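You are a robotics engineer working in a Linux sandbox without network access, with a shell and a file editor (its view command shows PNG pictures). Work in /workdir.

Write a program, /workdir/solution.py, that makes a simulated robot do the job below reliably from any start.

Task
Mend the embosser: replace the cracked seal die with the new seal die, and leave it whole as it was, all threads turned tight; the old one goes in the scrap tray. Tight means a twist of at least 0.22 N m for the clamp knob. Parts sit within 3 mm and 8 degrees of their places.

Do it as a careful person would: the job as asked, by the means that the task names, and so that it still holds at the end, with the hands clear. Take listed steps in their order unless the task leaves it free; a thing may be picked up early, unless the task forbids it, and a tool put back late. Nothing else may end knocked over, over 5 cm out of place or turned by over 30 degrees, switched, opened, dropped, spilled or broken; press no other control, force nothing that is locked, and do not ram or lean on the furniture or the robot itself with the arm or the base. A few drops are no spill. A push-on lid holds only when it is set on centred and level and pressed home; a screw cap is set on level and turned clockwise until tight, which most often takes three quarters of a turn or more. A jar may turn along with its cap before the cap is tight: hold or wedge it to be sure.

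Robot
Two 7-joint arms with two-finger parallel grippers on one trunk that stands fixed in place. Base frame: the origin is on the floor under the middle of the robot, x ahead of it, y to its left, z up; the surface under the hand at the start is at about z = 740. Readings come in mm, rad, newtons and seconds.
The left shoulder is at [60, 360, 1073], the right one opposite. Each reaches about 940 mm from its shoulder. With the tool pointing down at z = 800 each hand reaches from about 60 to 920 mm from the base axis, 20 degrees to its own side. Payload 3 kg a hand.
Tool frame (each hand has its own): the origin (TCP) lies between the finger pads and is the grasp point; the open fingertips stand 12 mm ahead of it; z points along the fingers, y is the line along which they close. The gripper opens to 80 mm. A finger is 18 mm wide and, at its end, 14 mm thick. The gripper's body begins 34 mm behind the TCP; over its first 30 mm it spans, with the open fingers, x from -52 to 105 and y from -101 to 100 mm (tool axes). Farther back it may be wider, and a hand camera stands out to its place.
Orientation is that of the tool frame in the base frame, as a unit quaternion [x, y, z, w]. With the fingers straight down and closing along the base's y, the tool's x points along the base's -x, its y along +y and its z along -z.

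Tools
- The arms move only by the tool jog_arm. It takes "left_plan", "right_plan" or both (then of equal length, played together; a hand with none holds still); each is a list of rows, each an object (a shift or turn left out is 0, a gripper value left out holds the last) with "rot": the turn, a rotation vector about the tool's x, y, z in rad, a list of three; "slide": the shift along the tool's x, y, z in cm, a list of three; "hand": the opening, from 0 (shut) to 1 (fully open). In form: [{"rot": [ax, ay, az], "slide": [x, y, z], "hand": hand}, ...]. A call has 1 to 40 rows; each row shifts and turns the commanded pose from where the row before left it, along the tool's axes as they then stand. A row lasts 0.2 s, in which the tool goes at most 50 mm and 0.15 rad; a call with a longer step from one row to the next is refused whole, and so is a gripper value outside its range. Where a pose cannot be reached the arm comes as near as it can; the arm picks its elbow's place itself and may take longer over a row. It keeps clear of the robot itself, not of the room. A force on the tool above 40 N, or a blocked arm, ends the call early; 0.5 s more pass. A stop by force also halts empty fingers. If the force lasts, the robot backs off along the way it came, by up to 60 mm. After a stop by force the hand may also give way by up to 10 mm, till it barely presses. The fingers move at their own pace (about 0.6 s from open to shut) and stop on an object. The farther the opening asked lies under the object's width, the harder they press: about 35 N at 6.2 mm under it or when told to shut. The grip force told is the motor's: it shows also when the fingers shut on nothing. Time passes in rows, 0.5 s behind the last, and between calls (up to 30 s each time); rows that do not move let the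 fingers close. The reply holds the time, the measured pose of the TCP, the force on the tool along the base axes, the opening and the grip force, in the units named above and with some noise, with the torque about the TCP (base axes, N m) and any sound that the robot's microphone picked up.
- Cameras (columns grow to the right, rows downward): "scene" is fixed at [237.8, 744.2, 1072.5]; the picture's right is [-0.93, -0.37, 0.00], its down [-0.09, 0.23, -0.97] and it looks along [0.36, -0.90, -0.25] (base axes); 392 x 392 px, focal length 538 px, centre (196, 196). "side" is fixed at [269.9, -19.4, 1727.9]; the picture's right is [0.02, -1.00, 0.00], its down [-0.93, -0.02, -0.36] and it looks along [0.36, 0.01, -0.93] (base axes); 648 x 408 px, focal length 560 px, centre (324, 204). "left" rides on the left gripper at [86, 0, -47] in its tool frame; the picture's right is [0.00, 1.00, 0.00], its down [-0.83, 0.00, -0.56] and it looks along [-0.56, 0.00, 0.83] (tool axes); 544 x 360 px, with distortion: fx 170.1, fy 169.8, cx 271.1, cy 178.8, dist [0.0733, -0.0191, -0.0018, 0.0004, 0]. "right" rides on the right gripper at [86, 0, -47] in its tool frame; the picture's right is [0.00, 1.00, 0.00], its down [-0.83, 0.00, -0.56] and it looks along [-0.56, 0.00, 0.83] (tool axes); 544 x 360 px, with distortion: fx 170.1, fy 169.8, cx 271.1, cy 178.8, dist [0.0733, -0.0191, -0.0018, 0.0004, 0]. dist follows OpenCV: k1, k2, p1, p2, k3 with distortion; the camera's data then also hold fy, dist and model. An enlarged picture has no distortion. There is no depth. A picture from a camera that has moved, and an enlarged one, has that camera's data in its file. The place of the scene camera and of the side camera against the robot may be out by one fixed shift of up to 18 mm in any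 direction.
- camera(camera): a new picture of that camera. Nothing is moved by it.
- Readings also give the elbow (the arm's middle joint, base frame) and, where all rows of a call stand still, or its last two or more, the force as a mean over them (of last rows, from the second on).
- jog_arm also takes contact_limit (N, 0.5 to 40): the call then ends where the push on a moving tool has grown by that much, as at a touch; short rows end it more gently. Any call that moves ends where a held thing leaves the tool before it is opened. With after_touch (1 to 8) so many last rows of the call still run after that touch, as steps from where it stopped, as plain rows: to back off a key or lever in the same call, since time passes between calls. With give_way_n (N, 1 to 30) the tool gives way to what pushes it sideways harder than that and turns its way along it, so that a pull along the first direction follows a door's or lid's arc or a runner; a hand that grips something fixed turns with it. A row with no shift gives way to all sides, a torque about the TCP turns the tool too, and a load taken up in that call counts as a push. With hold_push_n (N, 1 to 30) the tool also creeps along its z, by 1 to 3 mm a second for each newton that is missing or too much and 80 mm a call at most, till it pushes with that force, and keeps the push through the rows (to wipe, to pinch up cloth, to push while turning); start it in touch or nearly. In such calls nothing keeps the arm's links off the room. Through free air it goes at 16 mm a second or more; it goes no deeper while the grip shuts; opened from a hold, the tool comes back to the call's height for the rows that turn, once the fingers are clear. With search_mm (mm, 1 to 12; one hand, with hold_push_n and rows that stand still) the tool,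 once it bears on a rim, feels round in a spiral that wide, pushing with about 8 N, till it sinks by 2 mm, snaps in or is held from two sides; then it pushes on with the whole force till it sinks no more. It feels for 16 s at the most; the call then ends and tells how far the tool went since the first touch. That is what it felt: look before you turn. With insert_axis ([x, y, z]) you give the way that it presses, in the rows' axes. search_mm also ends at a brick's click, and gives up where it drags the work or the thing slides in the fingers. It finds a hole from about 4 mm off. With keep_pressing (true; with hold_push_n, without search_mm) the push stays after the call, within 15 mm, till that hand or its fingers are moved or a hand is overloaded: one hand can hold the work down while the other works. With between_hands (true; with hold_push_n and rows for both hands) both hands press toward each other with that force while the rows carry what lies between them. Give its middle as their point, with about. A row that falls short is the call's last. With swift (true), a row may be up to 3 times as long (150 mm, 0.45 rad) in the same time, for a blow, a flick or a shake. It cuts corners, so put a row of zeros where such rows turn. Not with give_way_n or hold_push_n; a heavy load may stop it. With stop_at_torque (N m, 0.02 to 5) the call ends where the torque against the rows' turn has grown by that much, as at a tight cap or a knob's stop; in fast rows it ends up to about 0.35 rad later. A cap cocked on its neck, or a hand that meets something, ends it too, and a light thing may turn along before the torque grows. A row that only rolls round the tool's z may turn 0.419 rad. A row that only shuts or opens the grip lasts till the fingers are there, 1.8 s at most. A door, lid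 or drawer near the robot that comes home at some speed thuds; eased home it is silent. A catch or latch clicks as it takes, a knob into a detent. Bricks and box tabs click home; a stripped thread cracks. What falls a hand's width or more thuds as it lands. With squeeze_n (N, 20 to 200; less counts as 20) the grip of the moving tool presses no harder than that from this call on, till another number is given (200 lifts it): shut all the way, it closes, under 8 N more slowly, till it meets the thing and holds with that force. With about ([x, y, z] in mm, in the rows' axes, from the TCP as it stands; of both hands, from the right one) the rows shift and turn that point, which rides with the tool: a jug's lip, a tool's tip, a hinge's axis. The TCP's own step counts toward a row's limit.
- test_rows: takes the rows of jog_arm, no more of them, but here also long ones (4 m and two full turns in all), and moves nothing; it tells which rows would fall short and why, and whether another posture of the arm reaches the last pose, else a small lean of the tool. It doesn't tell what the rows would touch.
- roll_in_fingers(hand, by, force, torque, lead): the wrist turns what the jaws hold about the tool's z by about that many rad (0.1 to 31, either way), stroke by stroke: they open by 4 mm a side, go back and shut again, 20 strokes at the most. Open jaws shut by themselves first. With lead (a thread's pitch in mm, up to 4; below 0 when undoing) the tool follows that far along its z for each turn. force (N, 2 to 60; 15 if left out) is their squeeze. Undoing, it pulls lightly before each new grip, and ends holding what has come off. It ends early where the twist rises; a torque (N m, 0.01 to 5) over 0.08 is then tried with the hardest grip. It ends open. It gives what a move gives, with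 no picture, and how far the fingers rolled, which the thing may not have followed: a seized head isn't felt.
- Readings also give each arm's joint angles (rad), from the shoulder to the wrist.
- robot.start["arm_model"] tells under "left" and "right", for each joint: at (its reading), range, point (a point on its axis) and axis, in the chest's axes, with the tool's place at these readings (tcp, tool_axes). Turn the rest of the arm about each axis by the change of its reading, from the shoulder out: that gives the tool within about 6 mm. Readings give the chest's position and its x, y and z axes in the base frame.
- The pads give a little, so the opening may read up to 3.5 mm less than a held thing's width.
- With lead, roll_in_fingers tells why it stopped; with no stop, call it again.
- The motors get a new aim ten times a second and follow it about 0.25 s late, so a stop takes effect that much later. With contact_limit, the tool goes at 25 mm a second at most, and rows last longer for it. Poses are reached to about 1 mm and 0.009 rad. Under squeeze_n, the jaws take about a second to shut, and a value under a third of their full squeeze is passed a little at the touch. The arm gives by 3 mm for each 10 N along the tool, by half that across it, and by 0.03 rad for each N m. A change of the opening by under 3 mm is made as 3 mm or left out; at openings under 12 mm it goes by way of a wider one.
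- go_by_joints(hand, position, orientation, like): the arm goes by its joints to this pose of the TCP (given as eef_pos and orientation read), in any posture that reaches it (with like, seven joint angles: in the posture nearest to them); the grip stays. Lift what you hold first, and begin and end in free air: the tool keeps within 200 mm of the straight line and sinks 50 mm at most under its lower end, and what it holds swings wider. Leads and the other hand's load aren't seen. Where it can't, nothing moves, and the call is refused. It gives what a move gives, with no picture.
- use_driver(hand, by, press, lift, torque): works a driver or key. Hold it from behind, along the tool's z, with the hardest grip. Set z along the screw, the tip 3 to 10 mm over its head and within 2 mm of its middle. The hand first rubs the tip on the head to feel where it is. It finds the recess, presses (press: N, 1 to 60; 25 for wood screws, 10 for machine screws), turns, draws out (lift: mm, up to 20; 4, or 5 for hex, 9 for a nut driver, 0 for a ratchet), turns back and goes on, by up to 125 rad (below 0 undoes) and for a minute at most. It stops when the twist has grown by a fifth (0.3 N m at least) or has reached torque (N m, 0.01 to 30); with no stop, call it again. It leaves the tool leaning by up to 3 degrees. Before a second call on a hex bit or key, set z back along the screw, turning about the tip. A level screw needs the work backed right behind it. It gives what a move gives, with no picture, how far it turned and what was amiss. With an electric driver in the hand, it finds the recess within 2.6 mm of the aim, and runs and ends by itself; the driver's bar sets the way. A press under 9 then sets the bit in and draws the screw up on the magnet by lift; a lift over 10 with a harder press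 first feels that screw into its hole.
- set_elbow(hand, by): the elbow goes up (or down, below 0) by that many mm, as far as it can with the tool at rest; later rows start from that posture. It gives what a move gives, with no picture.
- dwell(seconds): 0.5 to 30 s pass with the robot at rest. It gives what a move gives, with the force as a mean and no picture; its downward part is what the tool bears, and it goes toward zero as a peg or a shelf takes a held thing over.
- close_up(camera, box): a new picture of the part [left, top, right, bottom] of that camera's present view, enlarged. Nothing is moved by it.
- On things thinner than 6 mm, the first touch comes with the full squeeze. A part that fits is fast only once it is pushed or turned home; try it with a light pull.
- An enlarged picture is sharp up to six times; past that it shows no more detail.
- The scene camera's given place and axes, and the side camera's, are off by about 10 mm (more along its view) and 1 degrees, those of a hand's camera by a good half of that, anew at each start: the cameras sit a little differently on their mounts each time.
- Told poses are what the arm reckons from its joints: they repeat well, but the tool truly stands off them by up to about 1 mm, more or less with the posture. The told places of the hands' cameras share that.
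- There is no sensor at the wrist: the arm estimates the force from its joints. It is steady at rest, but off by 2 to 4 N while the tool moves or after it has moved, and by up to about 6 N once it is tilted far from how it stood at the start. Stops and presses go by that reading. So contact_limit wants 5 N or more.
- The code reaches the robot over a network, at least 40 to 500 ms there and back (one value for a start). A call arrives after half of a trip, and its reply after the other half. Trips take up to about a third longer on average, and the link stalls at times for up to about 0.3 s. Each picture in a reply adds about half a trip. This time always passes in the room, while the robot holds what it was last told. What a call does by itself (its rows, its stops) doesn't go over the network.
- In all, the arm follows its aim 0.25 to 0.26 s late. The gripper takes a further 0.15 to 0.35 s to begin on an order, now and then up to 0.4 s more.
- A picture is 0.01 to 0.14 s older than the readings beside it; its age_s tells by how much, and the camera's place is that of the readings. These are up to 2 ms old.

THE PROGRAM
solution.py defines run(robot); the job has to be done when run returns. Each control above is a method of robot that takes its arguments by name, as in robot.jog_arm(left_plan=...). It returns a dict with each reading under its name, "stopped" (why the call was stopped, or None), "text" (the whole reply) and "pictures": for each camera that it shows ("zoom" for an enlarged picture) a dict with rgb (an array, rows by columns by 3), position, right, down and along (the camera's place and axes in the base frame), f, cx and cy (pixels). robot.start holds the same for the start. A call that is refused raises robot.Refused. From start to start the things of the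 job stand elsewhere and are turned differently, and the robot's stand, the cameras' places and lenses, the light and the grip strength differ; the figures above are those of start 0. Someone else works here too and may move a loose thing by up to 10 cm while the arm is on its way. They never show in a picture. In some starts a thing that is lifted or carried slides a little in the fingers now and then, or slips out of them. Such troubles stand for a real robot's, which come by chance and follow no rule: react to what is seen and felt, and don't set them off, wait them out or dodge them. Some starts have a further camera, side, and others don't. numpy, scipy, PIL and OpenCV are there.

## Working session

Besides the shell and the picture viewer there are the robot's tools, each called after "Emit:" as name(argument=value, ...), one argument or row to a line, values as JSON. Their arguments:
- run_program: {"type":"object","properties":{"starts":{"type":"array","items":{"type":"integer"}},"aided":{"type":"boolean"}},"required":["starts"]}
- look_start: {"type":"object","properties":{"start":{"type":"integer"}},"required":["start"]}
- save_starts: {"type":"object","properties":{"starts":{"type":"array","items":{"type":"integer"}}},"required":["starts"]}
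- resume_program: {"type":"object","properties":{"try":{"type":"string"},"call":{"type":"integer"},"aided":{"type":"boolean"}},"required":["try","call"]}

Start 0 reads:
time_s: 0.0
left_eef_pos: [559.3, 202.2, 1032.9]
left_orientation: [0.0, 1.0, 0.0, 0.0]
left_contact_force: [0.1, 0.0, -0.1]
left_moment: [0.0, 0.01, 0.01]
left_opening: 80.1
left_grip_force: 0.0
left_joint angles: [0.19, -0.03, 0.115, 2.208, 0.003, 0.963, 0.302]
left_elbow: [130.1, 336.9, 1390.9]
right_eef_pos: [599.2, -307.6, 1048.6]
right_orientation: [0.0, 1.0, 0.0, 0.0]
right_contact_force: [-0.2, 0.2, 0.3]
right_moment: [-0.03, -0.01, 0.01]
right_opening: 80.1
right_grip_force: 0.1
right_joint angles: [0.079, 0.007, 0.019, 2.122, 0.0, 1.014, 0.098]
right_elbow: [144.0, -352.1, 1388.1]
chest position: [-0.1, -0.0, 1073.1]
chest axes: [[1.0, -0.0002, 0.0], [0.0002, 1.0, 0.0], [0.0, 0.0, 1.0]]
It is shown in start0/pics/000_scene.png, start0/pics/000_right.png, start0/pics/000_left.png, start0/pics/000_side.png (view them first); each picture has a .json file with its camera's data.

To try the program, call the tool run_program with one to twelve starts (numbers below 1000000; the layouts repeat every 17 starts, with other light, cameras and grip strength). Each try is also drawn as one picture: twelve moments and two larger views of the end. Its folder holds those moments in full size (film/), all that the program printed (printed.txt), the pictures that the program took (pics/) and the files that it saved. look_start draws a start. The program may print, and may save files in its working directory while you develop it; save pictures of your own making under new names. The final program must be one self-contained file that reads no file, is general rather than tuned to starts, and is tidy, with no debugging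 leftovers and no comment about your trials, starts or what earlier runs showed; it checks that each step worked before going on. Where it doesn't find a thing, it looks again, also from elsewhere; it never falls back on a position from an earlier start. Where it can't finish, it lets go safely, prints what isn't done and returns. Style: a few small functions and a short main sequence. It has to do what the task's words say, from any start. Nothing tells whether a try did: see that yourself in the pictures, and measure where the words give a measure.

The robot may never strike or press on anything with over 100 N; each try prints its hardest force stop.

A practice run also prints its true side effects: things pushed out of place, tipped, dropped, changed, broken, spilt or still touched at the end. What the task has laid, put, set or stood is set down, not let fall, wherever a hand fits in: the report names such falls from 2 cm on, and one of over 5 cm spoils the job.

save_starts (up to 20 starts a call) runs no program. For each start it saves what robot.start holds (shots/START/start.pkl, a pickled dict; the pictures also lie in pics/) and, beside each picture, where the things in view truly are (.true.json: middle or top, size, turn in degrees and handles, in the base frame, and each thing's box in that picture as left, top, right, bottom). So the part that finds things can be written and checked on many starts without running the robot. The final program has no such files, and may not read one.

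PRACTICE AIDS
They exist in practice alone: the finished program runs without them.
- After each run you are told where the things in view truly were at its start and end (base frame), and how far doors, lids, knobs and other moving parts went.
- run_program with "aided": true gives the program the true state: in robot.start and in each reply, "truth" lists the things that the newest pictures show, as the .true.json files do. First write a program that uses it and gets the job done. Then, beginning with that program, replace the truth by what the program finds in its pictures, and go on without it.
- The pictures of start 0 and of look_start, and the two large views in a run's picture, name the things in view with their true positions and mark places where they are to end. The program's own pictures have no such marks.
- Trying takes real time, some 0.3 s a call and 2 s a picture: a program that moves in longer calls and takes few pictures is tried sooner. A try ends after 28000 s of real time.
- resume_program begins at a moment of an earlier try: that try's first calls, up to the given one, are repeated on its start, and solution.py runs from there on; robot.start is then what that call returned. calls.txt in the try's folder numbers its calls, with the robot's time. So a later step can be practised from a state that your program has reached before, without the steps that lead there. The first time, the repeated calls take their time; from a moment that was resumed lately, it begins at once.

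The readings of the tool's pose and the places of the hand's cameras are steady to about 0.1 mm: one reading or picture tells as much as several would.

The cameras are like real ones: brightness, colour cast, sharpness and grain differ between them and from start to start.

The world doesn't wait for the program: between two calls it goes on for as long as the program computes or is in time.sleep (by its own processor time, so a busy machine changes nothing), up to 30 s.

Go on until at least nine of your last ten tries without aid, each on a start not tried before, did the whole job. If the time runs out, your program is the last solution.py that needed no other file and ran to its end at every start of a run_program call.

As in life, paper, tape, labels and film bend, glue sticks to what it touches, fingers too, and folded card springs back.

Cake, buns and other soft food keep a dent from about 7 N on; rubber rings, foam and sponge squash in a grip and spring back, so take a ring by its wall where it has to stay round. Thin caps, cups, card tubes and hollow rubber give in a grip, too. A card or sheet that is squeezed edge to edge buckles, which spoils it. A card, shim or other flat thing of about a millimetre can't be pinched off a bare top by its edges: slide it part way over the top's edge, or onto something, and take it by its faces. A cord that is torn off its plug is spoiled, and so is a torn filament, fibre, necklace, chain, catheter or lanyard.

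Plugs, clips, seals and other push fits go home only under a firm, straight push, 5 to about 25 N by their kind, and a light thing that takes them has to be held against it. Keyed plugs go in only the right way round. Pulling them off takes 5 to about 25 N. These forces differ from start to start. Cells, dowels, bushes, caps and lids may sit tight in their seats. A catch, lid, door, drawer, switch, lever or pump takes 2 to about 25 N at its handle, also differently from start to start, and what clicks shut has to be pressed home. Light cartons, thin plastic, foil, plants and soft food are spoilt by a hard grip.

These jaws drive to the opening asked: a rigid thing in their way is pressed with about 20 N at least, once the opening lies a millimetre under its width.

```bash
cd /workdir; ls -laR . | head -60; for f in start0/pics/*.json; do echo $f; cat $f; echo; done; nproc; python3 -c "import cv2, scipy, numpy; print(cv2.__version__, scipy.__version__, numpy.__version__)"
```

```text
.:
total 16
drwxr-xr-x  4 agent agent 4096 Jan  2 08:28 .
drwxr-xr-x 22 root  root  4096 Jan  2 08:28 ..
drwxr-xr-x  2 agent agent 4096 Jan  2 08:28 pics
drwxr-xr-x  3 agent agent 4096 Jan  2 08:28 start0

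./pics:
total 8
drwxr-xr-x 2 agent agent 4096 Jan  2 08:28 .
drwxr-xr-x 4 agent agent 4096 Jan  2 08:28 ..

./start0:
total 12
drwxr-xr-x 3 agent agent 4096 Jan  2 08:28 .
drwxr-xr-x 4 agent agent 4096 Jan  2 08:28 ..
drwxr-xr-x 2 agent agent 4096 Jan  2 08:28 pics

./start0/pics:
total 1204
drwxr-xr-x 2 agent agent   4096 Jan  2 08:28 .
drwxr-xr-x 3 agent agent   4096 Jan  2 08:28 ..
-rw-r--r-- 1 agent agent    273 Jan  1  1970 000_left.json
-rw-r--r-- 1 agent agent 258549 Jan  1  1970 000_left.png
-rw-r--r-- 1 agent agent    273 Jan  1  1970 000_right.json
-rw-r--r-- 1 agent agent 298892 Jan  1  1970 000_right.png
-rw-r--r-- 1 agent agent    196 Jan  1  1970 000_scene.json
-rw-r--r-- 1 agent agent 252713 Jan  1  1970 000_scene.png
-rw-r--r-- 1 agent agent    194 Jan  1  1970 000_side.json
-rw-r--r-- 1 agent agent 390112 Jan  1  1970 000_side.png
start0/pics/000_left.json
{"position": [473.7, 203.4, 1079.6], "right": [0.0005, 1.0, -0.0011], "down": [0.8267, 0.0003, 0.5627], "along": [0.5627, -0.0012, -0.8267], "f": 170.1, "cx": 271.1, "cy": 178.8, "fy": 169.8, "dist": [0.0733, -0.0191, -0.0018, 0.0004, 0], "model": "radial", "age_s": 0.033}
start0/pics/000_right.json
{"position": [514.5, -307.7, 1095.7], "right": [0.0004, 1.0, -0.0009], "down": [0.8268, 0.0003, 0.5626], "along": [0.5626, -0.001, -0.8268], "f": 170.1, "cx": 271.1, "cy": 178.8, "fy": 169.8, "dist": [0.0733, -0.0191, -0.0018, 0.0004, 0], "model": "radial", "age_s": 0.049}
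start0/pics/000_scene.json
{"position": [237.8, 744.2, 1072.5], "right": [-0.9273, -0.3743, 0.0], "down": [-0.0932, 0.2309, -0.9685], "along": [0.3625, -0.8981, -0.249], "f": 538.5, "cx": 196.0, "cy": 196.0, "age_s": 0.082}
start0/pics/000_side.json
{"position": [269.9, -19.4, 1727.9], "right": [0.0209, -0.9998, 0.0], "down": [-0.9338, -0.0195, -0.3572], "along": [0.3571, 0.0075, -0.934], "f": 560.5, "cx": 324.0, "cy": 204.0, "age_s": 0.11}
2
4.12.0 1.16.1 2.3.5
```

View /workdir/start0/pics/000_scene.png

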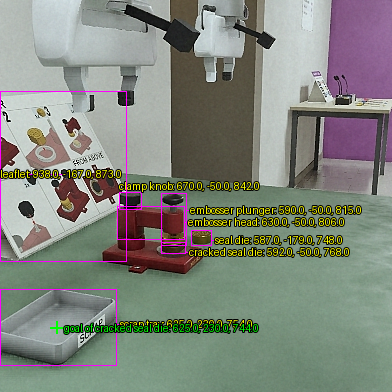

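View /workdir/start0/pics/000_right.png

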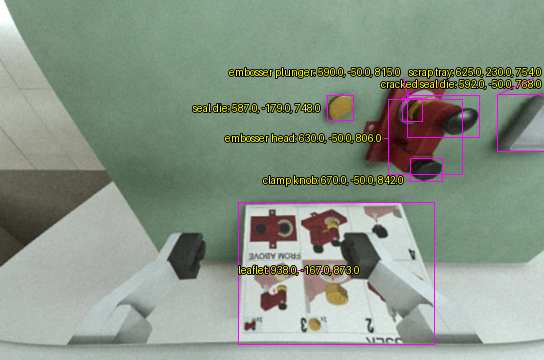

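View /workdir/start0/pics/000_left.png

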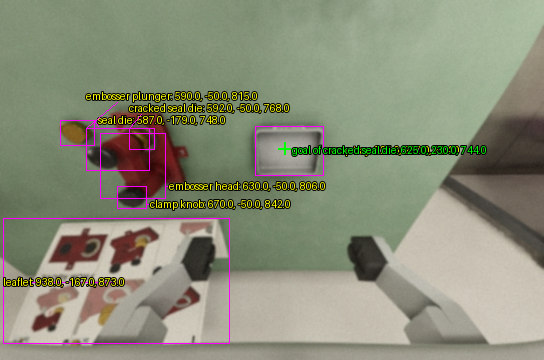

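View /workdir/start0/pics/000_side.png

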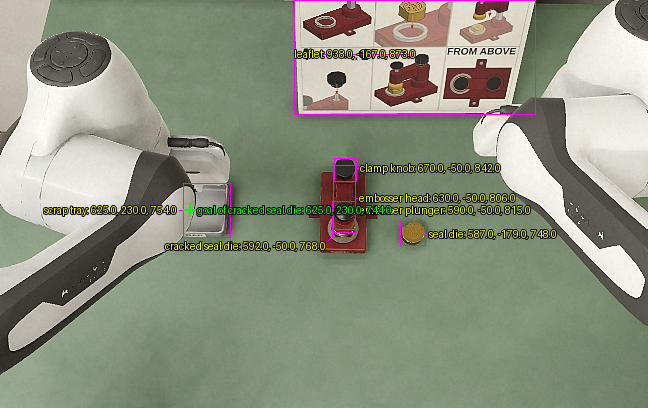

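Emit:
save_starts(
  starts=[0,1,2,3,4,5,6,7,8,9,10,11,12,13,14,15,16],
)

```text
shots/0: start.pkl, pics/000_scene.true.json, pics/000_right.true.json, pics/000_left.true.json, pics/000_side.true.json
shots/1: start.pkl, pics/000_scene.true.json, pics/000_right.true.json, pics/000_left.true.json, pics/000_side.true.json
shots/2: start.pkl, pics/000_scene.true.json, pics/000_right.true.json, pics/000_left.true.json, pics/000_side.true.json
shots/3: start.pkl, pics/000_scene.true.json, pics/000_right.true.json, pics/000_left.true.json, pics/000_side.true.json
shots/4: start.pkl, pics/000_scene.true.json, pics/000_right.true.json, pics/000_left.true.json, pics/000_side.true.json
shots/5: start.pkl, pics/000_scene.true.json, pics/000_right.true.json, pics/000_left.true.json, pics/000_side.true.json
shots/6: start.pkl, pics/000_scene.true.json, pics/000_right.true.json, pics/000_left.true.json, pics/000_side.true.json
shots/7: start.pkl, pics/000_scene.true.json, pics/000_right.true.json, pics/000_left.true.json, pics/000_side.true.json
shots/8: start.pkl, pics/000_scene.true.json, pics/000_right.true.json, pics/000_left.true.json, pics/000_side.true.json
shots/9: start.pkl, pics/000_scene.true.json, pics/000_right.true.json, pics/000_left.true.json, pics/000_side.true.json
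shots/10: start.pkl, pics/000_scene.true.json, pics/000_right.true.json, pics/000_left.true.json, pics/000_side.true.json
shots/11: start.pkl, pics/000_scene.true.json, pics/000_right.true.json, pics/000_left.true.json, pics/000_side.true.json
shots/12: start.pkl, pics/000_scene.true.json, pics/000_right.true.json, pics/000_left.true.json, pics/000_side.true.json
shots/13: start.pkl, pics/000_scene.true.json, pics/000_right.true.json, pics/000_left.true.json, pics/000_side.true.json
shots/14: start.pkl, pics/000_scene.true.json, pics/000_right.true.json, pics/000_left.true.json, pics/000_side.true.json
shots/15: start.pkl, pics/000_scene.true.json, pics/000_right.true.json, pics/000_left.true.json, pics/000_side.true.json
shots/16: start.pkl, pics/000_scene.true.json, pics/000_right.true.json, pics/000_left.true.json, pics/000_side.true.json
```

```bash
cd /workdir; cat > solution.py <<'EOF'
import numpy as np, pickle
from PIL import Image
def run(robot):
    s = robot.start
    for k,v in s.items():
        if k!='pictures': print(k, repr(v)[:1500])
    print([m for m in dir(robot) if not m.startswith('_')])
    r = robot.close_up(camera="side", box=[290,0,540,120])
    print({k:(v if k!='pictures' else list(v)) for k,v in r.items()})
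    print({k:(v if k!='rgb' else v.shape) for k,v in r['pictures']['zoom'].items()})
    r = robot.close_up(camera="side", box=[300,150,440,260])
    r = robot.close_up(camera="scene", box=[0,85,140,265])
    r = robot.close_up(camera="scene", box=[105,180,225,285])
    r = robot.close_up(camera="right", box=[230,195,440,350])
    r = robot.close_up(camera="right", box=[315,70,490,190])
    r = robot.close_up(camera="left", box=[50,95,200,215])
    r = robot.close_up(camera="left", box=[240,110,340,190])
EOF
```

```text
(no output)
```

Emit:
run_program(
  starts=[0],
  aided=true,
)

```text
start 0: the program ran to its end; ended at 2 s after 8 calls; force stops 0; side effects: none; picture: runs/002_start0/film.png
truly, at the start (base frame, mm): seal die middle [587.0, -179.0, 748.0], turned 122.0 degrees; embosser head middle [630.0, -50.0, 806.0], turned -90.0 degrees; clamp knob middle [670.0, -50.0, 842.0], turned -90.0 degrees; cracked seal die middle [592.0, -50.0, 768.0], turned -90.0 degrees; scrap tray top [625.0, 230.0, 744.0], turned -90.0 degrees; scrap tray middle [625.0, 230.0, 754.0], turned -90.0 degrees; embosser plunger middle [590.0, -50.0, 815.0], slid to -0.0 (shut 0.0, open 4.0); leaflet middle [938.0, -167.0, 873.0], turned -89.0 degrees
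truly, at the end (base frame, mm): seal die middle [587.0, -179.0, 748.0], turned 122.0 degrees; embosser head middle [630.0, -50.0, 806.0], turned -90.0 degrees; clamp knob middle [670.0, -50.0, 842.0], turned -90.0 degrees; cracked seal die middle [592.0, -50.0, 768.0], turned -90.0 degrees; scrap tray top [625.0, 230.0, 744.0], turned -90.0 degrees; scrap tray middle [625.0, 230.0, 754.0], turned -90.0 degrees; embosser plunger middle [590.0, -50.0, 815.0], slid to -0.0 (shut 0.0, open 4.0); leaflet middle [938.0, -167.0, 873.0], turned -89.0 degrees
truly, parts that move: embosser plunger slides from 0 (shut) to 4 (open) mm: -0 at the start, -0 to -0 on the way, -0 at the end
02, 0.0, 1.0]], 'slides': [False, False, False, False, False, False, False], 'tcp': [559.3, 202.3, -40.2], 'tool_axes': [[-1.0, 0.0002, -0.0002], [0.0002, 1.0, 0.0], [0.0002, 0.0, -1.0]]}, 'right': {'at': [0.07784, 0.00628, 0.01937, 2.12197, 0.0, 1.01334, 0.09721], 'range': [[-2.86234, 2.86234], [-1.72788, 1.72788], [-2.86234, 2.86234], [0.10472, 3.03687], [-2.86234, 2.86234], [-0.57596, 3.12414], [-3.64774, 2.07694]], 'point': [[60.0, -360.0, 0.0], [60.0, -360.0, 0.0], [62.0, -359.8, 316.0], [144.1, -351.8, 315.5], [511.8, -315.9, 182.3], [511.8, -315.9, 182.3], [599.4, -307.4, 75.3]], 'axis': [[0.0, 0.0, 1.0], [-0.0778, 0.997, 0.0], [0.0063, 0.0005, 1.0], [-0.0971, 0.9953, 0.0001], [0.8445, 0.0825, -0.5291], [-0.0971, 0.9953, 0.0001], [-0.0001, 0.0001, -1.0]], 'slides': [False, False, False, False, False, False, False], 'tcp': [599.4, -307.4, -24.7], 'tool_axes': [[-1.0, -0.0001, 0.0001], [-0.0001, 1.0, 0.0001], [-0.000
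['Refused', 'start']
{'stopped': None, 'text': '2.59 times; it has an f, cx and cy of its own', '2.59 times; it has an f, cx and cy of its own': '', 'truth': [{'name': 'seal die', 'centre': [587.0, -179.0, 748.0], 'size': [42.0, 37.0, 16.0], 'yaw': 122.0, 'tilt': 0, 'foot_top_z': [740.0, 756.0]}, {'name': 'embosser head', 'centre': [630.0, -50.0, 806.0], 'size': [36.0, 116.0, 52.0], 'yaw': -90.0, 'tilt': 0, 'foot_top_z': [780.0, 832.0]}, {'name': 'clamp knob', 'centre': [670.0, -50.0, 842.0], 'size': [38.0, 38.0, 24.0], 'yaw': -90.0, 'tilt': 0, 'foot_top_z': [830.0, 854.0]}, {'name': 'cracked seal die', 'centre': [592.0, -50.0, 768.0], 'size': [42.0, 37.0, 16.0], 'yaw': -90.0, 'tilt': 0, 'foot_top_z': [760.0, 776.0]}, {'name': 'scrap tray', 'top': [625.0, 230.0, 744.0], 'size': [120.0, 90.0], 'yaw': -90.0}, {'name': 'scrap tray', 'centre': [625.0, 230.0, 754.0], 'size': [130.0, 100.0, 28.0], 'yaw': -90.0, 'tilt': 0, 'foot_top_z': [740.0, 768.0]}, {'name': 'embosser plunger', 'centre': [590.0, -50.0, 815.0], 'handles': [[590.0, -50.0, 861.0]], 'moves': 'slides', 'axis': [0.0, 0.0, -1.0], 'now': -0.0, 'shut_open': [0.0, 4.0]}, {'name': 'leaflet', 'centre': [938.0, -167.0, 873.0], 'size': [420.0, 193.0, 265.0], 'yaw': -89.0, 'tilt': 0, 'foot_top_z': [740.0, 1005.0]}], 'pictures': ['zoom']}
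{'position': array([ 269.9,  -19.4, 1727.9]), 'right': array([ 0.0209, -0.9998,  0.    ]), 'down': array([-0.9338, -0.0195, -0.3572]), 'along': array([ 0.3571,  0.0075, -0.934 ]), 'f': 1452.8, 'cx': 88.1, 'cy': 528.8, 'age_s': 0.107, 'rgb': (408, 648, 3)}
```

```bash
cd /workdir; ls -R runs | head -50; cat runs/002_start0/printed.txt | cut -c1-2500; cat runs/002_start0/calls.txt
```

```text
runs:
002_start0

runs/002_start0:
calls.txt
film
film.png
pics
printed.txt
solution.py

runs/002_start0/film:
00_0s.png
01_0s.png
02_0s.png
03_0s.png
04_0s.png
05_0s.png
06_2s.png
07_2s.png
08_2s.png
09_2s.png
10_2s.png
11_2s.png

runs/002_start0/pics:
000_left.json
000_left.png
000_right.json
000_right.png
000_scene.json
000_scene.png
000_side.json
000_side.png
001_zoom.json
001_zoom.png
002_zoom.json
002_zoom.png
003_zoom.json
003_zoom.png
004_zoom.json
004_zoom.png
005_zoom.json
005_zoom.png
006_zoom.json
006_zoom.png
007_zoom.json
007_zoom.png
008_zoom.json
008_zoom.png
stopped None
text 'time_s: 0.0\nleft_eef_pos: [559.3, 202.2, 1032.9]\nleft_orientation: [0.0, 1.0, 0.0, 0.0]\nleft_contact_force: [0.1, 0.0, -0.1]\nleft_moment: [0.0, 0.01, 0.01]\nleft_opening: 80.1\nleft_grip_force: 0.0\nleft_joint angles: [0.19, -0.03, 0.115, 2.208, 0.003, 0.963, 0.302]\nleft_elbow: [130.1, 336.9, 1390.9]\nright_eef_pos: [599.2, -307.6, 1048.6]\nright_orientation: [0.0, 1.0, 0.0, 0.0]\nright_contact_force: [-0.2, 0.2, 0.3]\nright_moment: [-0.03, -0.01, 0.01]\nright_opening: 80.1\nright_grip_force: 0.1\nright_joint angles: [0.079, 0.007, 0.019, 2.122, 0.0, 1.014, 0.098]\nright_elbow: [144.0, -352.1, 1388.1]\nchest position: [-0.1, -0.0, 1073.1]\nchest axes: [[1.0, -0.0002, 0.0], [0.0002, 1.0, 0.0], [0.0, 0.0, 1.0]]'
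time_s 0.0
left_eef_pos [559.3, 202.2, 1032.9]
left_orientation [0.0, 1.0, 0.0, 0.0]
left_contact_force [0.1, 0.0, -0.1]
left_moment [0.0, 0.01, 0.01]
left_opening 80.1
left_grip_force 0.0
left_joint angles [0.19, -0.03, 0.115, 2.208, 0.003, 0.963, 0.302]
left_elbow [130.1, 336.9, 1390.9]
right_eef_pos [599.2, -307.6, 1048.6]
right_orientation [0.0, 1.0, 0.0, 0.0]
right_contact_force [-0.2, 0.2, 0.3]
right_moment [-0.03, -0.01, 0.01]
right_opening 80.1
right_grip_force 0.1
right_joint angles [0.079, 0.007, 0.019, 2.122, 0.0, 1.014, 0.098]
right_elbow [144.0, -352.1, 1388.1]
chest position [-0.1, -0.0, 1073.1]
chest axes [[1.0, -0.0002, 0.0], [0.0002, 1.0, 0.0], [0.0, 0.0, 1.0]]
truth [{'name': 'seal die', 'centre': [587.0, -179.0, 748.0], 'size': [42.0, 37.0, 16.0], 'yaw': 122.0, 'tilt': 0, 'foot_top_z': [740.0, 756.0]}, {'name': 'embosser head', 'centre': [630.0, -50.0, 806.0], 'size': [36.0, 116.0, 52.0], 'yaw': -90.0, 'tilt': 0, 'foot_top_z': [780.0, 832.0]}, {'name': 'clamp knob', 'centre': [670.0, -50.0, 842.0], 'size': [38.0, 38.0, 24.0], 'yaw': -90.0, 'tilt': 0, 'foot_top_z': [830.0, 854.0]}, {'name': 'cracked seal die', 'centre': [592.0, -50.0, 768.0], 'size': [42.0, 37.0, 16.0], 'yaw': -90.0, 'tilt': 0, 'foot_top_z': [760.0, 776.0]}, {'name': 'scrap tray', 'top': [625.0, 230.0, 744.0], 'size': [120.0, 90.0], 'yaw': -90.0}, {'name': 'scrap tray', 'centre': [625.0, 230.0, 754.0], 'size': [130.0, 100.0, 28.0], 'yaw': -90.0, 'tilt': 0, 'foot_top_z': [740.0, 768.0]}, {'name': 'embosser plunger', 'centre': [590.0, -50.0, 815.0], 'handles': [[590.0, -50.0, 861.0]], 'moves': 'slides', 'axis': [0.0, 0.0, -1.0], 'now': -0.0, 'shut_open': [0.0, 4.0]}, {'name': 'leaflet', 'centre': [938.0, -167.0, 873.0], 'size': [420.0, 193.0, 265.0], 'yaw': -89.0, 'tilt': 0, 'foot_top_z':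 [740.0, 1005.0]}]
arm_model {'left': {'at': [0.18989, -0.02967, 0.11537, 2.20767, 0.00401, 0.96307, 0.30264], 'range': [[-2.86234, 2.86234], [-1.72788, 1.72788], [-2.86234, 2.86234], [0.10472, 3.03687], [-2.86234, 2.86234], [-0.57596, 3.12414], [-3.64774, 2.07694]], 'point': [[60.0, 360.0, 0.0], [60.0, 360.0, 0.0], [50.8, 361.8, 315.9], [129.5, 337.0, 318.3], [475.2, 228.5, 166.8], [475.2, 228.5, 166.8], [559.3, 202.3, 59.8]], 'axis': [[0.0, 0.0, -1.0], [0.1888, 0.982, 0.0], [0.0291, -0.0056, -0.9996], [0.3006, 0.9538, 0.0034], [-0.7837, 0.2449, 0.5708], [0.2983, 0.9545, 0.0001], [-0.0002, 0.0, 1.0]], 'slides': [False, False, False, False, False, False, False], 'tcp': [559.3, 202.3, -40.2], 'tool_axes': [[-1.0, 0.0002, -0.0002], [0.0002, 1.0, 0.0], [0.0002, 0.0, -1.0]]}, 'right': {'at': [0.07784, 0.00628, 0.01937, 2.12197, 0.0, 1.01334, 0.09721], 'range': [[-2.86234, 2.86234], [-1.72788, 1.72788], [-2.86234, 2.86234], [0.10472, 3.03687], [-2.86234, 2.86234], [-0.57596, 3.12414], [-3.64774, 2.07694]], 'point': [[60.0, -360.0, 0.0], [60.0, -360.0, 0.0], [62.0, -359.8, 316.0], [144.1, -351.8, 315.5], [511.8, -315.9, 182.3], [511.8, -315.9, 182.3], [599.4, -307.4, 75.3]], 'axis': [[0.0, 0.0, 1.0], [-0.0778, 0.997, 0.0], [0.0063, 0.0005, 1.0], [-0.0971, 0.9953, 0.0001], [0.8445, 0.0825, -0.5291], [-0.0971, 0.9953, 0.0001], [-0.0001, 0.0001, -1.0]], 'slides': [False, False, False, False, False, False, False], 'tcp': [599.4, -307.4, -24.7], 'tool_axes': [[-1.0, -0.0001, 0.0001], [-0.0001, 1.0, 0.0001], [-0.000
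['Refused', 'start']
{'stopped': None, 'text': '2.59 times; it has an f, cx and cy of its own', '2.59 times; it has an f, cx and cy of its own': '', 'truth': [{'name': 'seal die', 'centre': [587.0, -179.0, 748.0], 'size': [42.0, 37.0, 16.0], 'yaw': 122.0, 'tilt': 0, 'foot_top_z': [740.0, 756.0]}, {'name': 'embosser head', 'centre': [630.0, -50.0, 806.0], 'size': [36.0, 116.0, 52.0], 'yaw': -90.0, 'tilt': 0, 'foot_top_z': [780.0, 832.0]}, {'name': 'clamp knob', 'centre': [670.0, -50.0, 842.0], 'size': [38.0, 38.0, 24.0], 'yaw': -90.0, 'tilt': 0, 'foot_top_z': [830.0, 854.0]}, {'name': 'cracked seal die', 'centre': [592.0, -50.0, 768.0], 'size': [42.0, 37.0, 16.0], 'yaw': -90.0, 'tilt': 0, 'foot_top_z': [760.0, 776.0]}, {'name': 'scrap tray', 'top': [625.0, 230.0, 744.0], 'size': [120.0, 90.0], 'yaw': -90.0}, {'name': 'scrap tray', 'centre': [625.0, 230.0, 754.0], 'size': [130.0, 100.0, 28.0], 'yaw': -90.0, 'tilt': 0, 'foot_top_z': [740.0, 768.0]}, {'name': 'embosser plunger', 'centre': [590.0, -50.0, 815.0], 'handles': [[590.0, -50.0, 861.0]], 'moves': 'slides', 'axis': [0.0, 0.0, -1.0], 'now': -0.0, 'shut_open': [0.0, 4.0]}, {'name': 'leaflet', 'centre': [938.0, -167.0, 873.0], 'size': [420.0, 193.0, 265.0], 'yaw': -89.0, 'tilt': 0, 'foot_top_z': [740.0, 1005.0]}], 'pictures': ['zoom']}
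{'position': array([ 269.9,  -19.4, 1727.9]), 'right': array([ 0.0209, -0.9998,  0.    ]), 'down': array([-0.9338, -0.0195, -0.3572]), 'along': array([ 0.3571,  0.0075, -0.934 ]), 'f': 1452.8, 'cx': 88.1, 'cy': 528.8, 'age_s': 0.107, 'rgb': (408, 648, 3)}
1 0.1 s close_up
2 0.4 s close_up
3 0.6 s close_up
4 0.8 s close_up
5 1.0 s close_up
6 1.2 s close_up
7 1.5 s close_up
8 1.7 s close_up
```

View /workdir/runs/002_start0/pics/001_zoom.png

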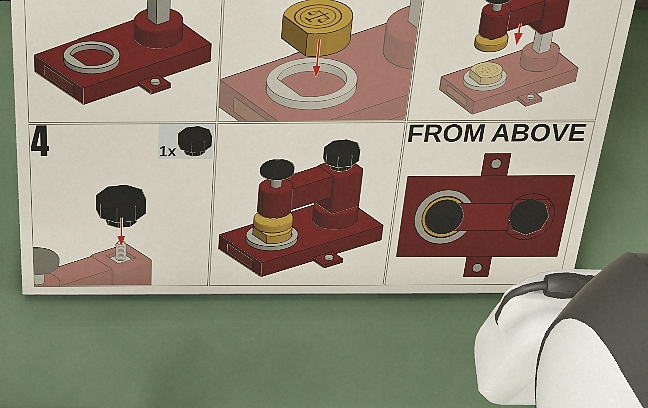

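View /workdir/runs/002_start0/pics/002_zoom.png

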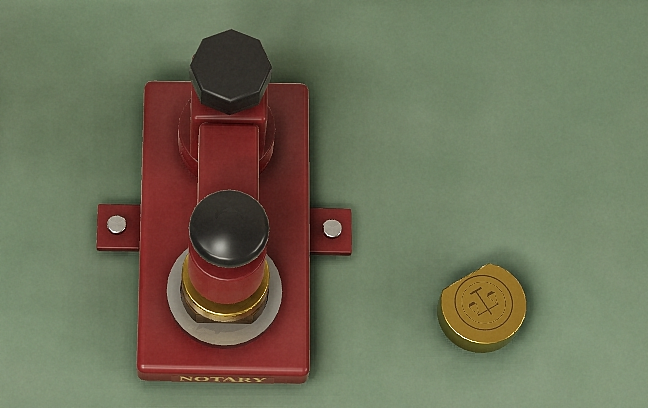

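View /workdir/runs/002_start0/pics/004_zoom.png

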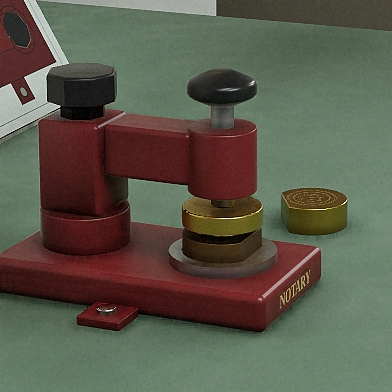

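View /workdir/runs/002_start0/pics/005_zoom.png

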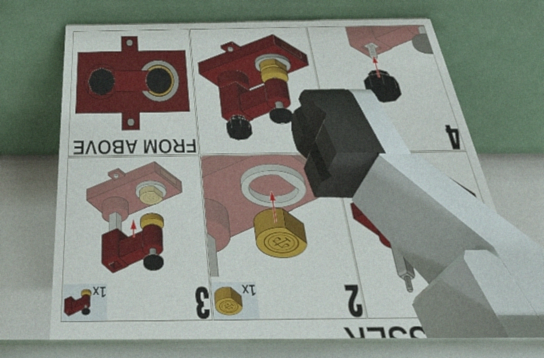

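View /workdir/runs/002_start0/pics/006_zoom.png

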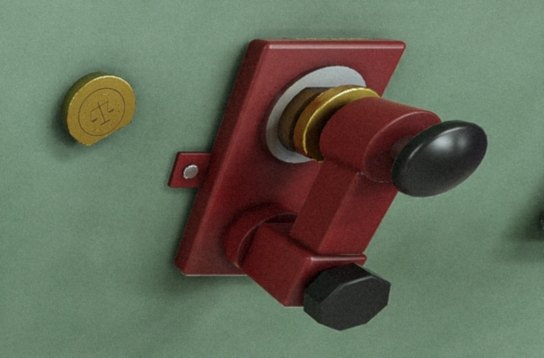

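```bash
cd /workdir; cat > /tmp/ls.py <<'EOF'
import json,glob,pickle
for s in range(17):
    d={}
    for f in glob.glob(f'shots/{s}/pics/*.true.json'):
        j=json.load(open(f))
        if s==0 and 'side' in f: print(j)
        for t in (j if isinstance(j,list) else j['things']):
            if 'centre' in t: d[t['name']]=t
    st=pickle.load(open(f'shots/{s}/start.pkl','rb'))
    print(s, list(st['pictures']), st['left_eef_pos'], st['right_eef_pos'], st['left_orientation'], st['right_orientation'], st['chest position'])
    for k in sorted(d): print('    ',k,d[k]['centre'],d[k].get('size'),d[k].get('yaw'))
EOF
python3 /tmp/ls.py
```

```text
{'time_s': 0.0, 'things': [{'name': 'seal die', 'centre': [587.0, -179.0, 748.0], 'size': [42.0, 37.0, 16.0], 'yaw': 122.0, 'tilt': 0, 'foot_top_z': [740.0, 756.0], 'box': [400, 221, 425, 245]}, {'name': 'embosser head', 'centre': [630.0, -50.0, 806.0], 'size': [36.0, 116.0, 52.0], 'yaw': -90.0, 'tilt': 0, 'foot_top_z': [780.0, 832.0], 'box': [333, 165, 355, 232]}, {'name': 'clamp knob', 'centre': [670.0, -50.0, 842.0], 'size': [38.0, 38.0, 24.0], 'yaw': -90.0, 'tilt': 0, 'foot_top_z': [830.0, 854.0], 'box': [334, 158, 356, 181]}, {'name': 'cracked seal die', 'centre': [592.0, -50.0, 768.0], 'size': [42.0, 37.0, 16.0], 'yaw': -90.0, 'tilt': 0, 'foot_top_z': [760.0, 776.0], 'box': [332, 229, 355, 237]}, {'name': 'scrap tray', 'top': [625.0, 230.0, 744.0], 'size': [120.0, 90.0], 'yaw': -90.0}, {'name': 'scrap tray', 'centre': [625.0, 230.0, 754.0], 'size': [130.0, 100.0, 28.0], 'yaw': -90.0, 'tilt': 0, 'foot_top_z': [740.0, 768.0], 'box': [183, 183, 230, 237]}, {'name': 'embosser plunger', 'centre': [590.0, -50.0, 815.0], 'handles': [[590.0, -50.0, 861.0]], 'moves': 'slides', 'axis': [0.0, 0.0, -1.0], 'now': -0.0, 'shut_open': [0.0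, 4.0], 'box': [332, 201, 355, 237]}, {'name': 'leaflet', 'centre': [938.0, -167.0, 873.0], 'size': [420.0, 193.0, 265.0], 'yaw': -89.0, 'tilt': 0, 'foot_top_z': [740.0, 1005.0], 'box': [294, 0, 535, 114]}]}
0 ['scene', 'right', 'left', 'side'] [559.3, 202.2, 1032.9] [599.2, -307.6, 1048.6] [0.0, 1.0, 0.0, 0.0] [0.0, 1.0, 0.0, 0.0] [-0.1, -0.0, 1073.1]
     clamp knob [670.0, -50.0, 842.0] [38.0, 38.0, 24.0] -90.0
     cracked seal die [592.0, -50.0, 768.0] [42.0, 37.0, 16.0] -90.0
     embosser head [630.0, -50.0, 806.0] [36.0, 116.0, 52.0] -90.0
     embosser plunger [590.0, -50.0, 815.0] None None
     leaflet [938.0, -167.0, 873.0] [420.0, 193.0, 265.0] -89.0
     scrap tray [625.0, 230.0, 754.0] [130.0, 100.0, 28.0] -90.0
     seal die [587.0, -179.0, 748.0] [42.0, 37.0, 16.0] 122.0
1 ['scene', 'right', 'left', 'side'] [565.4, 309.0, 1111.3] [533.3, -200.0, 1037.5] [0.0, 1.0, 0.0, 0.0] [0.0, 1.0, 0.0, 0.0] [0.1, 0.1, 1072.8]
     clamp knob [720.0, -50.0, 842.0] [38.0, 38.0, 24.0] -90.0
     cracked seal die [642.0, -50.0, 768.0] [42.0, 37.0, 16.0] -90.0
     embosser head [680.0, -50.0, 806.0] [36.0, 116.0, 52.0] -90.0
     embosser plunger [640.0, -50.0, 815.0] None None
     scrap tray [675.0, 230.0, 754.0] [130.0, 100.0, 28.0] -90.0
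     seal die [793.0, -17.0, 748.0] [42.0, 37.0, 16.0] 139.0
2 ['scene', 'right', 'left', 'side'] [601.8, 313.8, 1063.0] [560.4, -189.6, 1114.4] [0.001, 1.0, 0.0, 0.0] [0.0, 1.0, 0.0, 0.0] [0.1, -0.0, 1073.1]
     clamp knob [770.0, 0.0, 842.0] [38.0, 38.0, 24.0] -90.0
     cracked seal die [692.0, 0.0, 768.0] [42.0, 37.0, 16.0] -90.0
     embosser head [730.0, 0.0, 806.0] [36.0, 116.0, 52.0] -90.0
     embosser plunger [690.0, 0.0, 815.0] None None
     scrap tray [725.0, 280.0, 754.0] [130.0, 100.0, 28.0] -90.0
     seal die [666.0, 124.0, 748.0] [42.0, 37.0, 16.0] 116.0
3 ['scene', 'right', 'left', 'side'] [561.0, 256.5, 1111.7] [634.9, -239.6, 1108.9] [0.001, 1.0, 0.0, 0.0] [0.0, 1.0, 0.0, 0.0] [0.1, -0.0, 1073.2]
     clamp knob [720.0, 0.0, 842.0] [38.0, 38.0, 24.0] -90.0
     cracked seal die [642.0, 0.0, 768.0] [42.0, 37.0, 16.0] -90.0
     embosser head [680.0, 0.0, 806.0] [36.0, 116.0, 52.0] -90.0
     embosser plunger [640.0, 0.0, 815.0] None None
     scrap tray [675.0, 280.0, 754.0] [130.0, 100.0, 28.0] -90.0
     seal die [613.0, 100.0, 748.0] [42.0, 37.0, 16.0] -98.0
4 ['scene', 'right', 'left', 'side'] [492.3, 160.3, 1035.5] [503.6, -285.6, 1115.4] [0.0, 1.0, 0.0, 0.0] [-0.001, 1.0, 0.0, 0.0] [0.1, -0.1, 1072.9]
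     clamp knob [670.0, -150.0, 842.0] [38.0, 38.0, 24.0] -90.0
     cracked seal die [592.0, -150.0, 768.0] [42.0, 37.0, 16.0] -90.0
     embosser head [630.0, -150.0, 806.0] [36.0, 116.0, 52.0] -90.0
     embosser plunger [590.0, -150.0, 815.0] None None
     scrap tray [625.0, 130.0, 754.0] [130.0, 100.0, 28.0] -90.0
     seal die [690.0, -242.0, 748.0] [42.0, 37.0, 16.0] 44.0
5 ['scene', 'right', 'left', 'side'] [486.1, 277.1, 1127.9] [616.4, -224.6, 1131.4] [0.001, 1.0, 0.0, -0.001] [0.0, 1.0, 0.0, 0.0] [0.1, 0.0, 1073.0]
     clamp knob [720.0, -50.0, 842.0] [38.0, 38.0, 24.0] -90.0
     cracked seal die [642.0, -50.0, 768.0] [42.0, 37.0, 16.0] -90.0
     embosser head [680.0, -50.0, 806.0] [36.0, 116.0, 52.0] -90.0
     embosser plunger [640.0, -50.0, 815.0] None None
     scrap tray [675.0, 230.0, 754.0] [130.0, 100.0, 28.0] -90.0
     seal die [669.0, 90.0, 748.0] [42.0, 37.0, 16.0] -71.0
6 ['scene', 'right', 'left', 'side'] [596.5, 214.1, 1070.8] [565.9, -270.9, 1050.8] [0.0, 1.0, 0.0, 0.0] [0.0, 1.0, 0.0, 0.0] [0.2, 0.1, 1073.0]
     clamp knob [770.0, -50.0, 842.0] [38.0, 38.0, 24.0] -90.0
     cracked seal die [692.0, -50.0, 768.0] [42.0, 37.0, 16.0] -90.0
     embosser head [730.0, -50.0, 806.0] [36.0, 116.0, 52.0] -90.0
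     embosser plunger [690.0, -50.0, 815.0] None None
     scrap tray [725.0, 230.0, 754.0] [130.0, 100.0, 28.0] -90.0
     seal die [713.0, -168.0, 748.0] [42.0, 37.0, 16.0] -12.0
7 ['scene', 'right', 'left', 'side'] [538.7, 164.7, 1062.9] [582.9, -337.5, 1122.3] [0.0, 1.0, 0.0, 0.0] [0.0, 1.0, -0.001, 0.0] [0.0, 0.0, 1072.8]
     clamp knob [770.0, -50.0, 842.0] [38.0, 38.0, 24.0] -90.0
     cracked seal die [692.0, -50.0, 768.0] [42.0, 37.0, 16.0] -90.0
     embosser head [730.0, -50.0, 806.0] [36.0, 116.0, 52.0] -90.0
     embosser plunger [690.0, -50.0, 815.0] None None
     scrap tray [725.0, 230.0, 754.0] [130.0, 100.0, 28.0] -90.0
     seal die [766.0, -252.0, 748.0] [42.0, 37.0, 16.0] 53.0
8 ['scene', 'right', 'left', 'side'] [618.9, 190.3, 1090.0] [593.7, -215.8, 1053.7] [0.0, 1.0, 0.0, -0.001] [0.001, 1.0, 0.0, -0.001] [-0.0, -0.1, 1072.9]
     clamp knob [620.0, -50.0, 842.0] [38.0, 38.0, 24.0] -90.0
     cracked seal die [542.0, -50.0, 768.0] [42.0, 37.0, 16.0] -90.0
     embosser head [580.0, -50.0, 806.0] [36.0, 116.0, 52.0] -90.0
     embosser plunger [540.0, -50.0, 815.0] None None
     leaflet [840.0, -51.0, 873.0] [420.0, 193.0, 265.0] -94.0
     scrap tray [575.0, 230.0, 754.0] [130.0, 100.0, 28.0] -90.0
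     seal die [588.0, -165.0, 748.0] [42.0, 37.0, 16.0] -10.0
9 ['scene', 'right', 'left', 'side'] [554.2, 201.9, 1103.6] [535.1, -363.5, 1107.3] [0.0, 1.0, 0.0, 0.0] [0.0, 1.0, 0.0, 0.0] [-0.1, 0.1, 1073.1]
     clamp knob [770.0, -100.0, 842.0] [38.0, 38.0, 24.0] -90.0
     cracked seal die [692.0, -100.0, 768.0] [42.0, 37.0, 16.0] -90.0
     embosser head [730.0, -100.0, 806.0] [36.0, 116.0, 52.0] -90.0
     embosser plunger [690.0, -100.0, 815.0] None None
     scrap tray [725.0, 180.0, 754.0] [130.0, 100.0, 28.0] -90.0
     seal die [704.0, -256.0, 748.0] [42.0, 37.0, 16.0] 119.0
10 ['scene', 'right', 'left', 'side'] [526.3, 193.7, 1089.2] [464.1, -263.3, 1116.8] [0.0, 1.0, -0.001, 0.001] [0.0, 1.0, 0.0, 0.0] [-0.2, -0.1, 1072.9]
     clamp knob [770.0, -150.0, 842.0] [38.0, 38.0, 24.0] -90.0
     cracked seal die [692.0, -150.0, 768.0] [42.0, 37.0, 16.0] -90.0
     embosser head [730.0, -150.0, 806.0] [36.0, 116.0, 52.0] -90.0
     embosser plunger [690.0, -150.0, 815.0] None None
     scrap tray [725.0, 130.0, 754.0] [130.0, 100.0, 28.0] -90.0
     seal die [600.0, -131.0, 748.0] [42.0, 37.0, 16.0] 179.0
11 ['scene', 'right', 'left', 'side'] [582.1, 274.7, 1112.5] [467.3, -233.3, 1116.9] [0.0, 1.0, 0.0, 0.0] [0.001, 1.0, 0.001, 0.0] [0.2, -0.1, 1072.9]
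     clamp knob [770.0, -100.0, 842.0] [38.0, 38.0, 24.0] -90.0
     cracked seal die [692.0, -100.0, 768.0] [42.0, 37.0, 16.0] -90.0
     embosser head [730.0, -100.0, 806.0] [36.0, 116.0, 52.0] -90.0
     embosser plunger [690.0, -100.0, 815.0] None None
     scrap tray [725.0, 180.0, 754.0] [130.0, 100.0, 28.0] -90.0
     seal die [751.0, 44.0, 748.0] [42.0, 37.0, 16.0] -135.0
12 ['scene', 'right', 'left', 'side'] [655.9, 218.8, 1042.4] [462.0, -242.9, 1062.1] [-0.001, 1.0, 0.0, 0.0] [0.0, 1.0, 0.0, 0.0] [-0.1, 0.0, 1072.9]
     clamp knob [620.0, -150.0, 842.0] [38.0, 38.0, 24.0] -90.0
     cracked seal die [542.0, -150.0, 768.0] [42.0, 37.0, 16.0] -90.0
     embosser head [580.0, -150.0, 806.0] [36.0, 116.0, 52.0] -90.0
     embosser plunger [540.0, -150.0, 815.0] None None
     leaflet [889.0, -42.0, 873.0] [420.0, 193.0, 265.0] -69.0
     scrap tray [575.0, 130.0, 754.0] [130.0, 100.0, 28.0] -90.0
     seal die [440.0, -73.0, 748.0] [42.0, 37.0, 16.0] -60.0
13 ['scene', 'right', 'left', 'side'] [474.8, 207.6, 1102.9] [492.8, -280.5, 1089.4] [0.0, 1.0, 0.0, 0.0] [0.001, 1.0, 0.0, 0.0] [0.0, 0.2, 1073.0]
     clamp knob [720.0, -50.0, 842.0] [38.0, 38.0, 24.0] -90.0
     cracked seal die [642.0, -50.0, 768.0] [42.0, 37.0, 16.0] -90.0
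     embosser head [680.0, -50.0, 806.0] [36.0, 116.0, 52.0] -90.0
     embosser plunger [640.0, -50.0, 815.0] None None
     scrap tray [675.0, 230.0, 754.0] [130.0, 100.0, 28.0] -90.0
     seal die [722.0, -228.0, 748.0] [42.0, 37.0, 16.0] 6.0
14 ['scene', 'right', 'left', 'side'] [604.8, 225.1, 1032.4] [584.4, -180.1, 1084.1] [0.0, 1.0, 0.0, 0.0] [0.0, 1.0, 0.0, 0.0] [0.1, 0.1, 1073.1]
     clamp knob [670.0, 0.0, 842.0] [38.0, 38.0, 24.0] -90.0
     cracked seal die [592.0, 0.0, 768.0] [42.0, 37.0, 16.0] -90.0
     embosser head [630.0, 0.0, 806.0] [36.0, 116.0, 52.0] -90.0
     embosser plunger [590.0, 0.0, 815.0] None None
     leaflet [859.0, 22.0, 873.0] [420.0, 193.0, 265.0] -81.0
     scrap tray [625.0, 280.0, 754.0] [130.0, 100.0, 28.0] -90.0
     seal die [517.0, -133.0, 748.0] [42.0, 37.0, 16.0] 104.0
15 ['scene', 'right', 'left', 'side'] [596.5, 255.2, 1098.6] [545.3, -343.7, 1121.8] [0.0, 1.0, 0.0, 0.0] [0.0, 1.0, 0.0, -0.001] [-0.2, -0.2, 1073.0]
     clamp knob [670.0, -50.0, 842.0] [38.0, 38.0, 24.0] -90.0
     cracked seal die [592.0, -50.0, 768.0] [42.0, 37.0, 16.0] -90.0
     embosser head [630.0, -50.0, 806.0] [36.0, 116.0, 52.0] -90.0
     embosser plunger [590.0, -50.0, 815.0] None None
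     scrap tray [625.0, 230.0, 754.0] [130.0, 100.0, 28.0] -90.0
     seal die [729.0, -302.0, 748.0] [42.0, 37.0, 16.0] -66.0
16 ['scene', 'right', 'left', 'side'] [600.1, 333.5, 1101.0] [510.9, -149.6, 1069.7] [0.0, 1.0, 0.0, 0.0] [0.001, 1.0, 0.0, -0.001] [-0.2, 0.1, 1073.0]
     clamp knob [670.0, 50.0, 842.0] [38.0, 38.0, 24.0] -90.0
     cracked seal die [592.0, 50.0, 768.0] [42.0, 37.0, 16.0] -90.0
     embosser head [630.0, 50.0, 806.0] [36.0, 116.0, 52.0] -90.0
     embosser plunger [590.0, 50.0, 815.0] None None
     scrap tray [625.0, 330.0, 754.0] [130.0, 100.0, 28.0] -90.0
     seal die [546.0, -77.0, 748.0] [42.0, 37.0, 16.0] 130.0
```

```bash
cd /workdir; cat > /tmp/mont.py <<'EOF'
import pickle, numpy as np, cv2
from PIL import Image
for cam,cols in (('side',3),('scene',5),('right',3),('left',3)):
    ims=[pickle.load(open(f'shots/{s}/start.pkl','rb'))['pictures'][cam]['rgb'] for s in range(17)]
    h=max(i.shape[0] for i in ims); w=max(i.shape[1] for i in ims)
    print(cam,[i.shape[:2] for i in ims])
    rows=(len(ims)+cols-1)//cols
    M=np.zeros((rows*h,cols*w,3),np.uint8)
    for k,i in enumerate(ims):
        i=i.copy(); cv2.putText(i,str(k),(5,25),0,0.9,(255,0,0),2)
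        M[k//cols*h:k//cols*h+i.shape[0],k%cols*w:k%cols*w+i.shape[1]]=i
    Image.fromarray(M).save(f'/tmp/m_{cam}.png')
for s in range(17):
    p=pickle.load(open(f'shots/{s}/start.pkl','rb'))['pictures']
    print(s,{k:(np.round(p[k]['position']).tolist(),p[k]['f']) for k in p}, p['left'].get('dist'))
EOF
python3 /tmp/mont.py
```

```text
side [(408, 648), (408, 648), (408, 648), (408, 648), (408, 648), (408, 648), (408, 648), (408, 648), (408, 648), (408, 648), (408, 648), (408, 648), (408, 648), (408, 648), (408, 648), (408, 648), (408, 648)]
scene [(392, 392), (392, 392), (392, 392), (392, 392), (392, 392), (392, 392), (392, 392), (392, 392), (392, 392), (392, 392), (392, 392), (392, 392), (392, 392), (392, 392), (392, 392), (392, 392), (392, 392)]
right [(360, 544), (360, 544), (360, 544), (360, 544), (360, 544), (360, 544), (360, 544), (360, 544), (360, 544), (360, 544), (360, 544), (360, 544), (360, 544), (360, 544), (360, 544), (360, 544), (360, 544)]
left [(360, 544), (360, 544), (360, 544), (360, 544), (360, 544), (360, 544), (360, 544), (360, 544), (360, 544), (360, 544), (360, 544), (360, 544), (360, 544), (360, 544), (360, 544), (360, 544), (360, 544)]
0 {'scene': ([238.0, 744.0, 1072.0], 538.5), 'right': ([514.0, -308.0, 1096.0], 170.1), 'left': ([474.0, 203.0, 1080.0], 170.1), 'side': ([270.0, -19.0, 1728.0], 560.5)} [ 0.0733 -0.0191 -0.0018  0.0004  0.    ]
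1 {'scene': ([102.0, 547.0, 1222.0], 504.0), 'right': ([448.0, -200.0, 1085.0], 170.1), 'left': ([480.0, 310.0, 1158.0], 170.1), 'side': ([472.0, 40.0, 1721.0], 523.2)} [ 0.0733 -0.0191 -0.0018  0.0004  0.    ]
2 {'scene': ([302.0, -587.0, 1062.0], 449.5), 'right': ([476.0, -190.0, 1162.0], 170.1), 'left': ([516.0, 315.0, 1110.0], 170.1), 'side': ([442.0, 38.0, 1671.0], 560.5)} [ 0.0733 -0.0191 -0.0018  0.0004  0.    ]
3 {'scene': ([160.0, -542.0, 1187.0], 455.1), 'right': ([550.0, -239.0, 1157.0], 170.1), 'left': ([476.0, 258.0, 1158.0], 170.1), 'side': ([367.0, -87.0, 1672.0], 560.5)} [ 0.0733 -0.0191 -0.0018  0.0004  0.    ]
4 {'scene': ([252.0, -753.0, 1237.0], 399.5), 'right': ([419.0, -286.0, 1163.0], 170.1), 'left': ([407.0, 162.0, 1082.0], 170.1), 'side': ([298.0, -70.0, 1693.0], 560.5)} [ 0.0733 -0.0191 -0.0018  0.0004  0.    ]
5 {'scene': ([448.0, 736.0, 1185.0], 448.8), 'right': ([532.0, -225.0, 1179.0], 170.1), 'left': ([401.0, 278.0, 1175.0], 170.1), 'side': ([458.0, -76.0, 1697.0], 560.5)} [ 0.0733 -0.0191 -0.0018  0.0004  0.    ]
6 {'scene': ([142.0, -456.0, 1211.0], 418.9), 'right': ([481.0, -271.0, 1098.0], 170.1), 'left': ([511.0, 216.0, 1118.0], 170.1), 'side': ([440.0, -98.0, 1684.0], 515.8)} [ 0.0733 -0.0191 -0.0018  0.0004  0.    ]
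7 {'scene': ([122.0, -952.0, 1317.0], 538.5), 'right': ([498.0, -338.0, 1170.0], 170.1), 'left': ([453.0, 166.0, 1110.0], 170.1), 'side': ([736.0, -115.0, 1749.0], 485.2)} [ 0.0733 -0.0191 -0.0018  0.0004  0.    ]
8 {'scene': ([8.0, -909.0, 1179.0], 538.5), 'right': ([509.0, -216.0, 1102.0], 170.1), 'left': ([534.0, 191.0, 1137.0], 170.1), 'side': ([348.0, -37.0, 1677.0], 532.1)} [ 0.0733 -0.0191 -0.0018  0.0004  0.    ]
9 {'scene': ([43.0, -955.0, 1232.0], 538.5), 'right': ([450.0, -364.0, 1155.0], 170.1), 'left': ([469.0, 203.0, 1150.0], 170.1), 'side': ([416.0, -136.0, 1693.0], 497.6)} [ 0.0733 -0.0191 -0.0018  0.0004  0.    ]
10 {'scene': ([339.0, -746.0, 1092.0], 404.4), 'right': ([379.0, -264.0, 1164.0], 170.1), 'left': ([441.0, 195.0, 1136.0], 170.1), 'side': ([502.0, -76.0, 1716.0], 460.6)} [ 0.0733 -0.0191 -0.0018  0.0004  0.    ]
11 {'scene': ([-180.0, -1132.0, 1498.0], 538.5), 'right': ([383.0, -233.0, 1165.0], 170.1), 'left': ([497.0, 276.0, 1159.0], 170.1), 'side': ([328.0, 74.0, 2042.0], 560.5)} [ 0.0733 -0.0191 -0.0018  0.0004  0.    ]
12 {'scene': ([410.0, -1155.0, 1222.0], 504.2), 'right': ([377.0, -243.0, 1110.0], 170.1), 'left': ([570.0, 220.0, 1089.0], 170.1), 'side': ([249.0, 64.0, 1727.0], 539.8)} [ 0.0733 -0.0191 -0.0018  0.0004  0.    ]
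13 {'scene': ([346.0, -679.0, 1136.0], 482.4), 'right': ([408.0, -281.0, 1137.0], 170.1), 'left': ([389.0, 209.0, 1150.0], 170.1), 'side': ([452.0, -146.0, 1678.0], 463.9)} [ 0.0733 -0.0191 -0.0018  0.0004  0.    ]
14 {'scene': ([107.0, -537.0, 1216.0], 461.5), 'right': ([500.0, -180.0, 1132.0], 170.1), 'left': ([519.0, 227.0, 1079.0], 170.1), 'side': ([289.0, 234.0, 1687.0], 560.5)} [ 0.0733 -0.0191 -0.0018  0.0004  0.    ]
15 {'scene': ([261.0, 678.0, 1181.0], 464.5), 'right': ([460.0, -344.0, 1169.0], 170.1), 'left': ([511.0, 256.0, 1145.0], 170.1), 'side': ([620.0, -75.0, 1755.0], 388.8)} [ 0.0733 -0.0191 -0.0018  0.0004  0.    ]
16 {'scene': ([610.0, -626.0, 1232.0], 369.5), 'right': ([426.0, -150.0, 1117.0], 170.1), 'left': ([515.0, 335.0, 1148.0], 170.1), 'side': ([193.0, 8.0, 2033.0], 560.5)} [ 0.0733 -0.0191 -0.0018  0.0004  0.    ]
```

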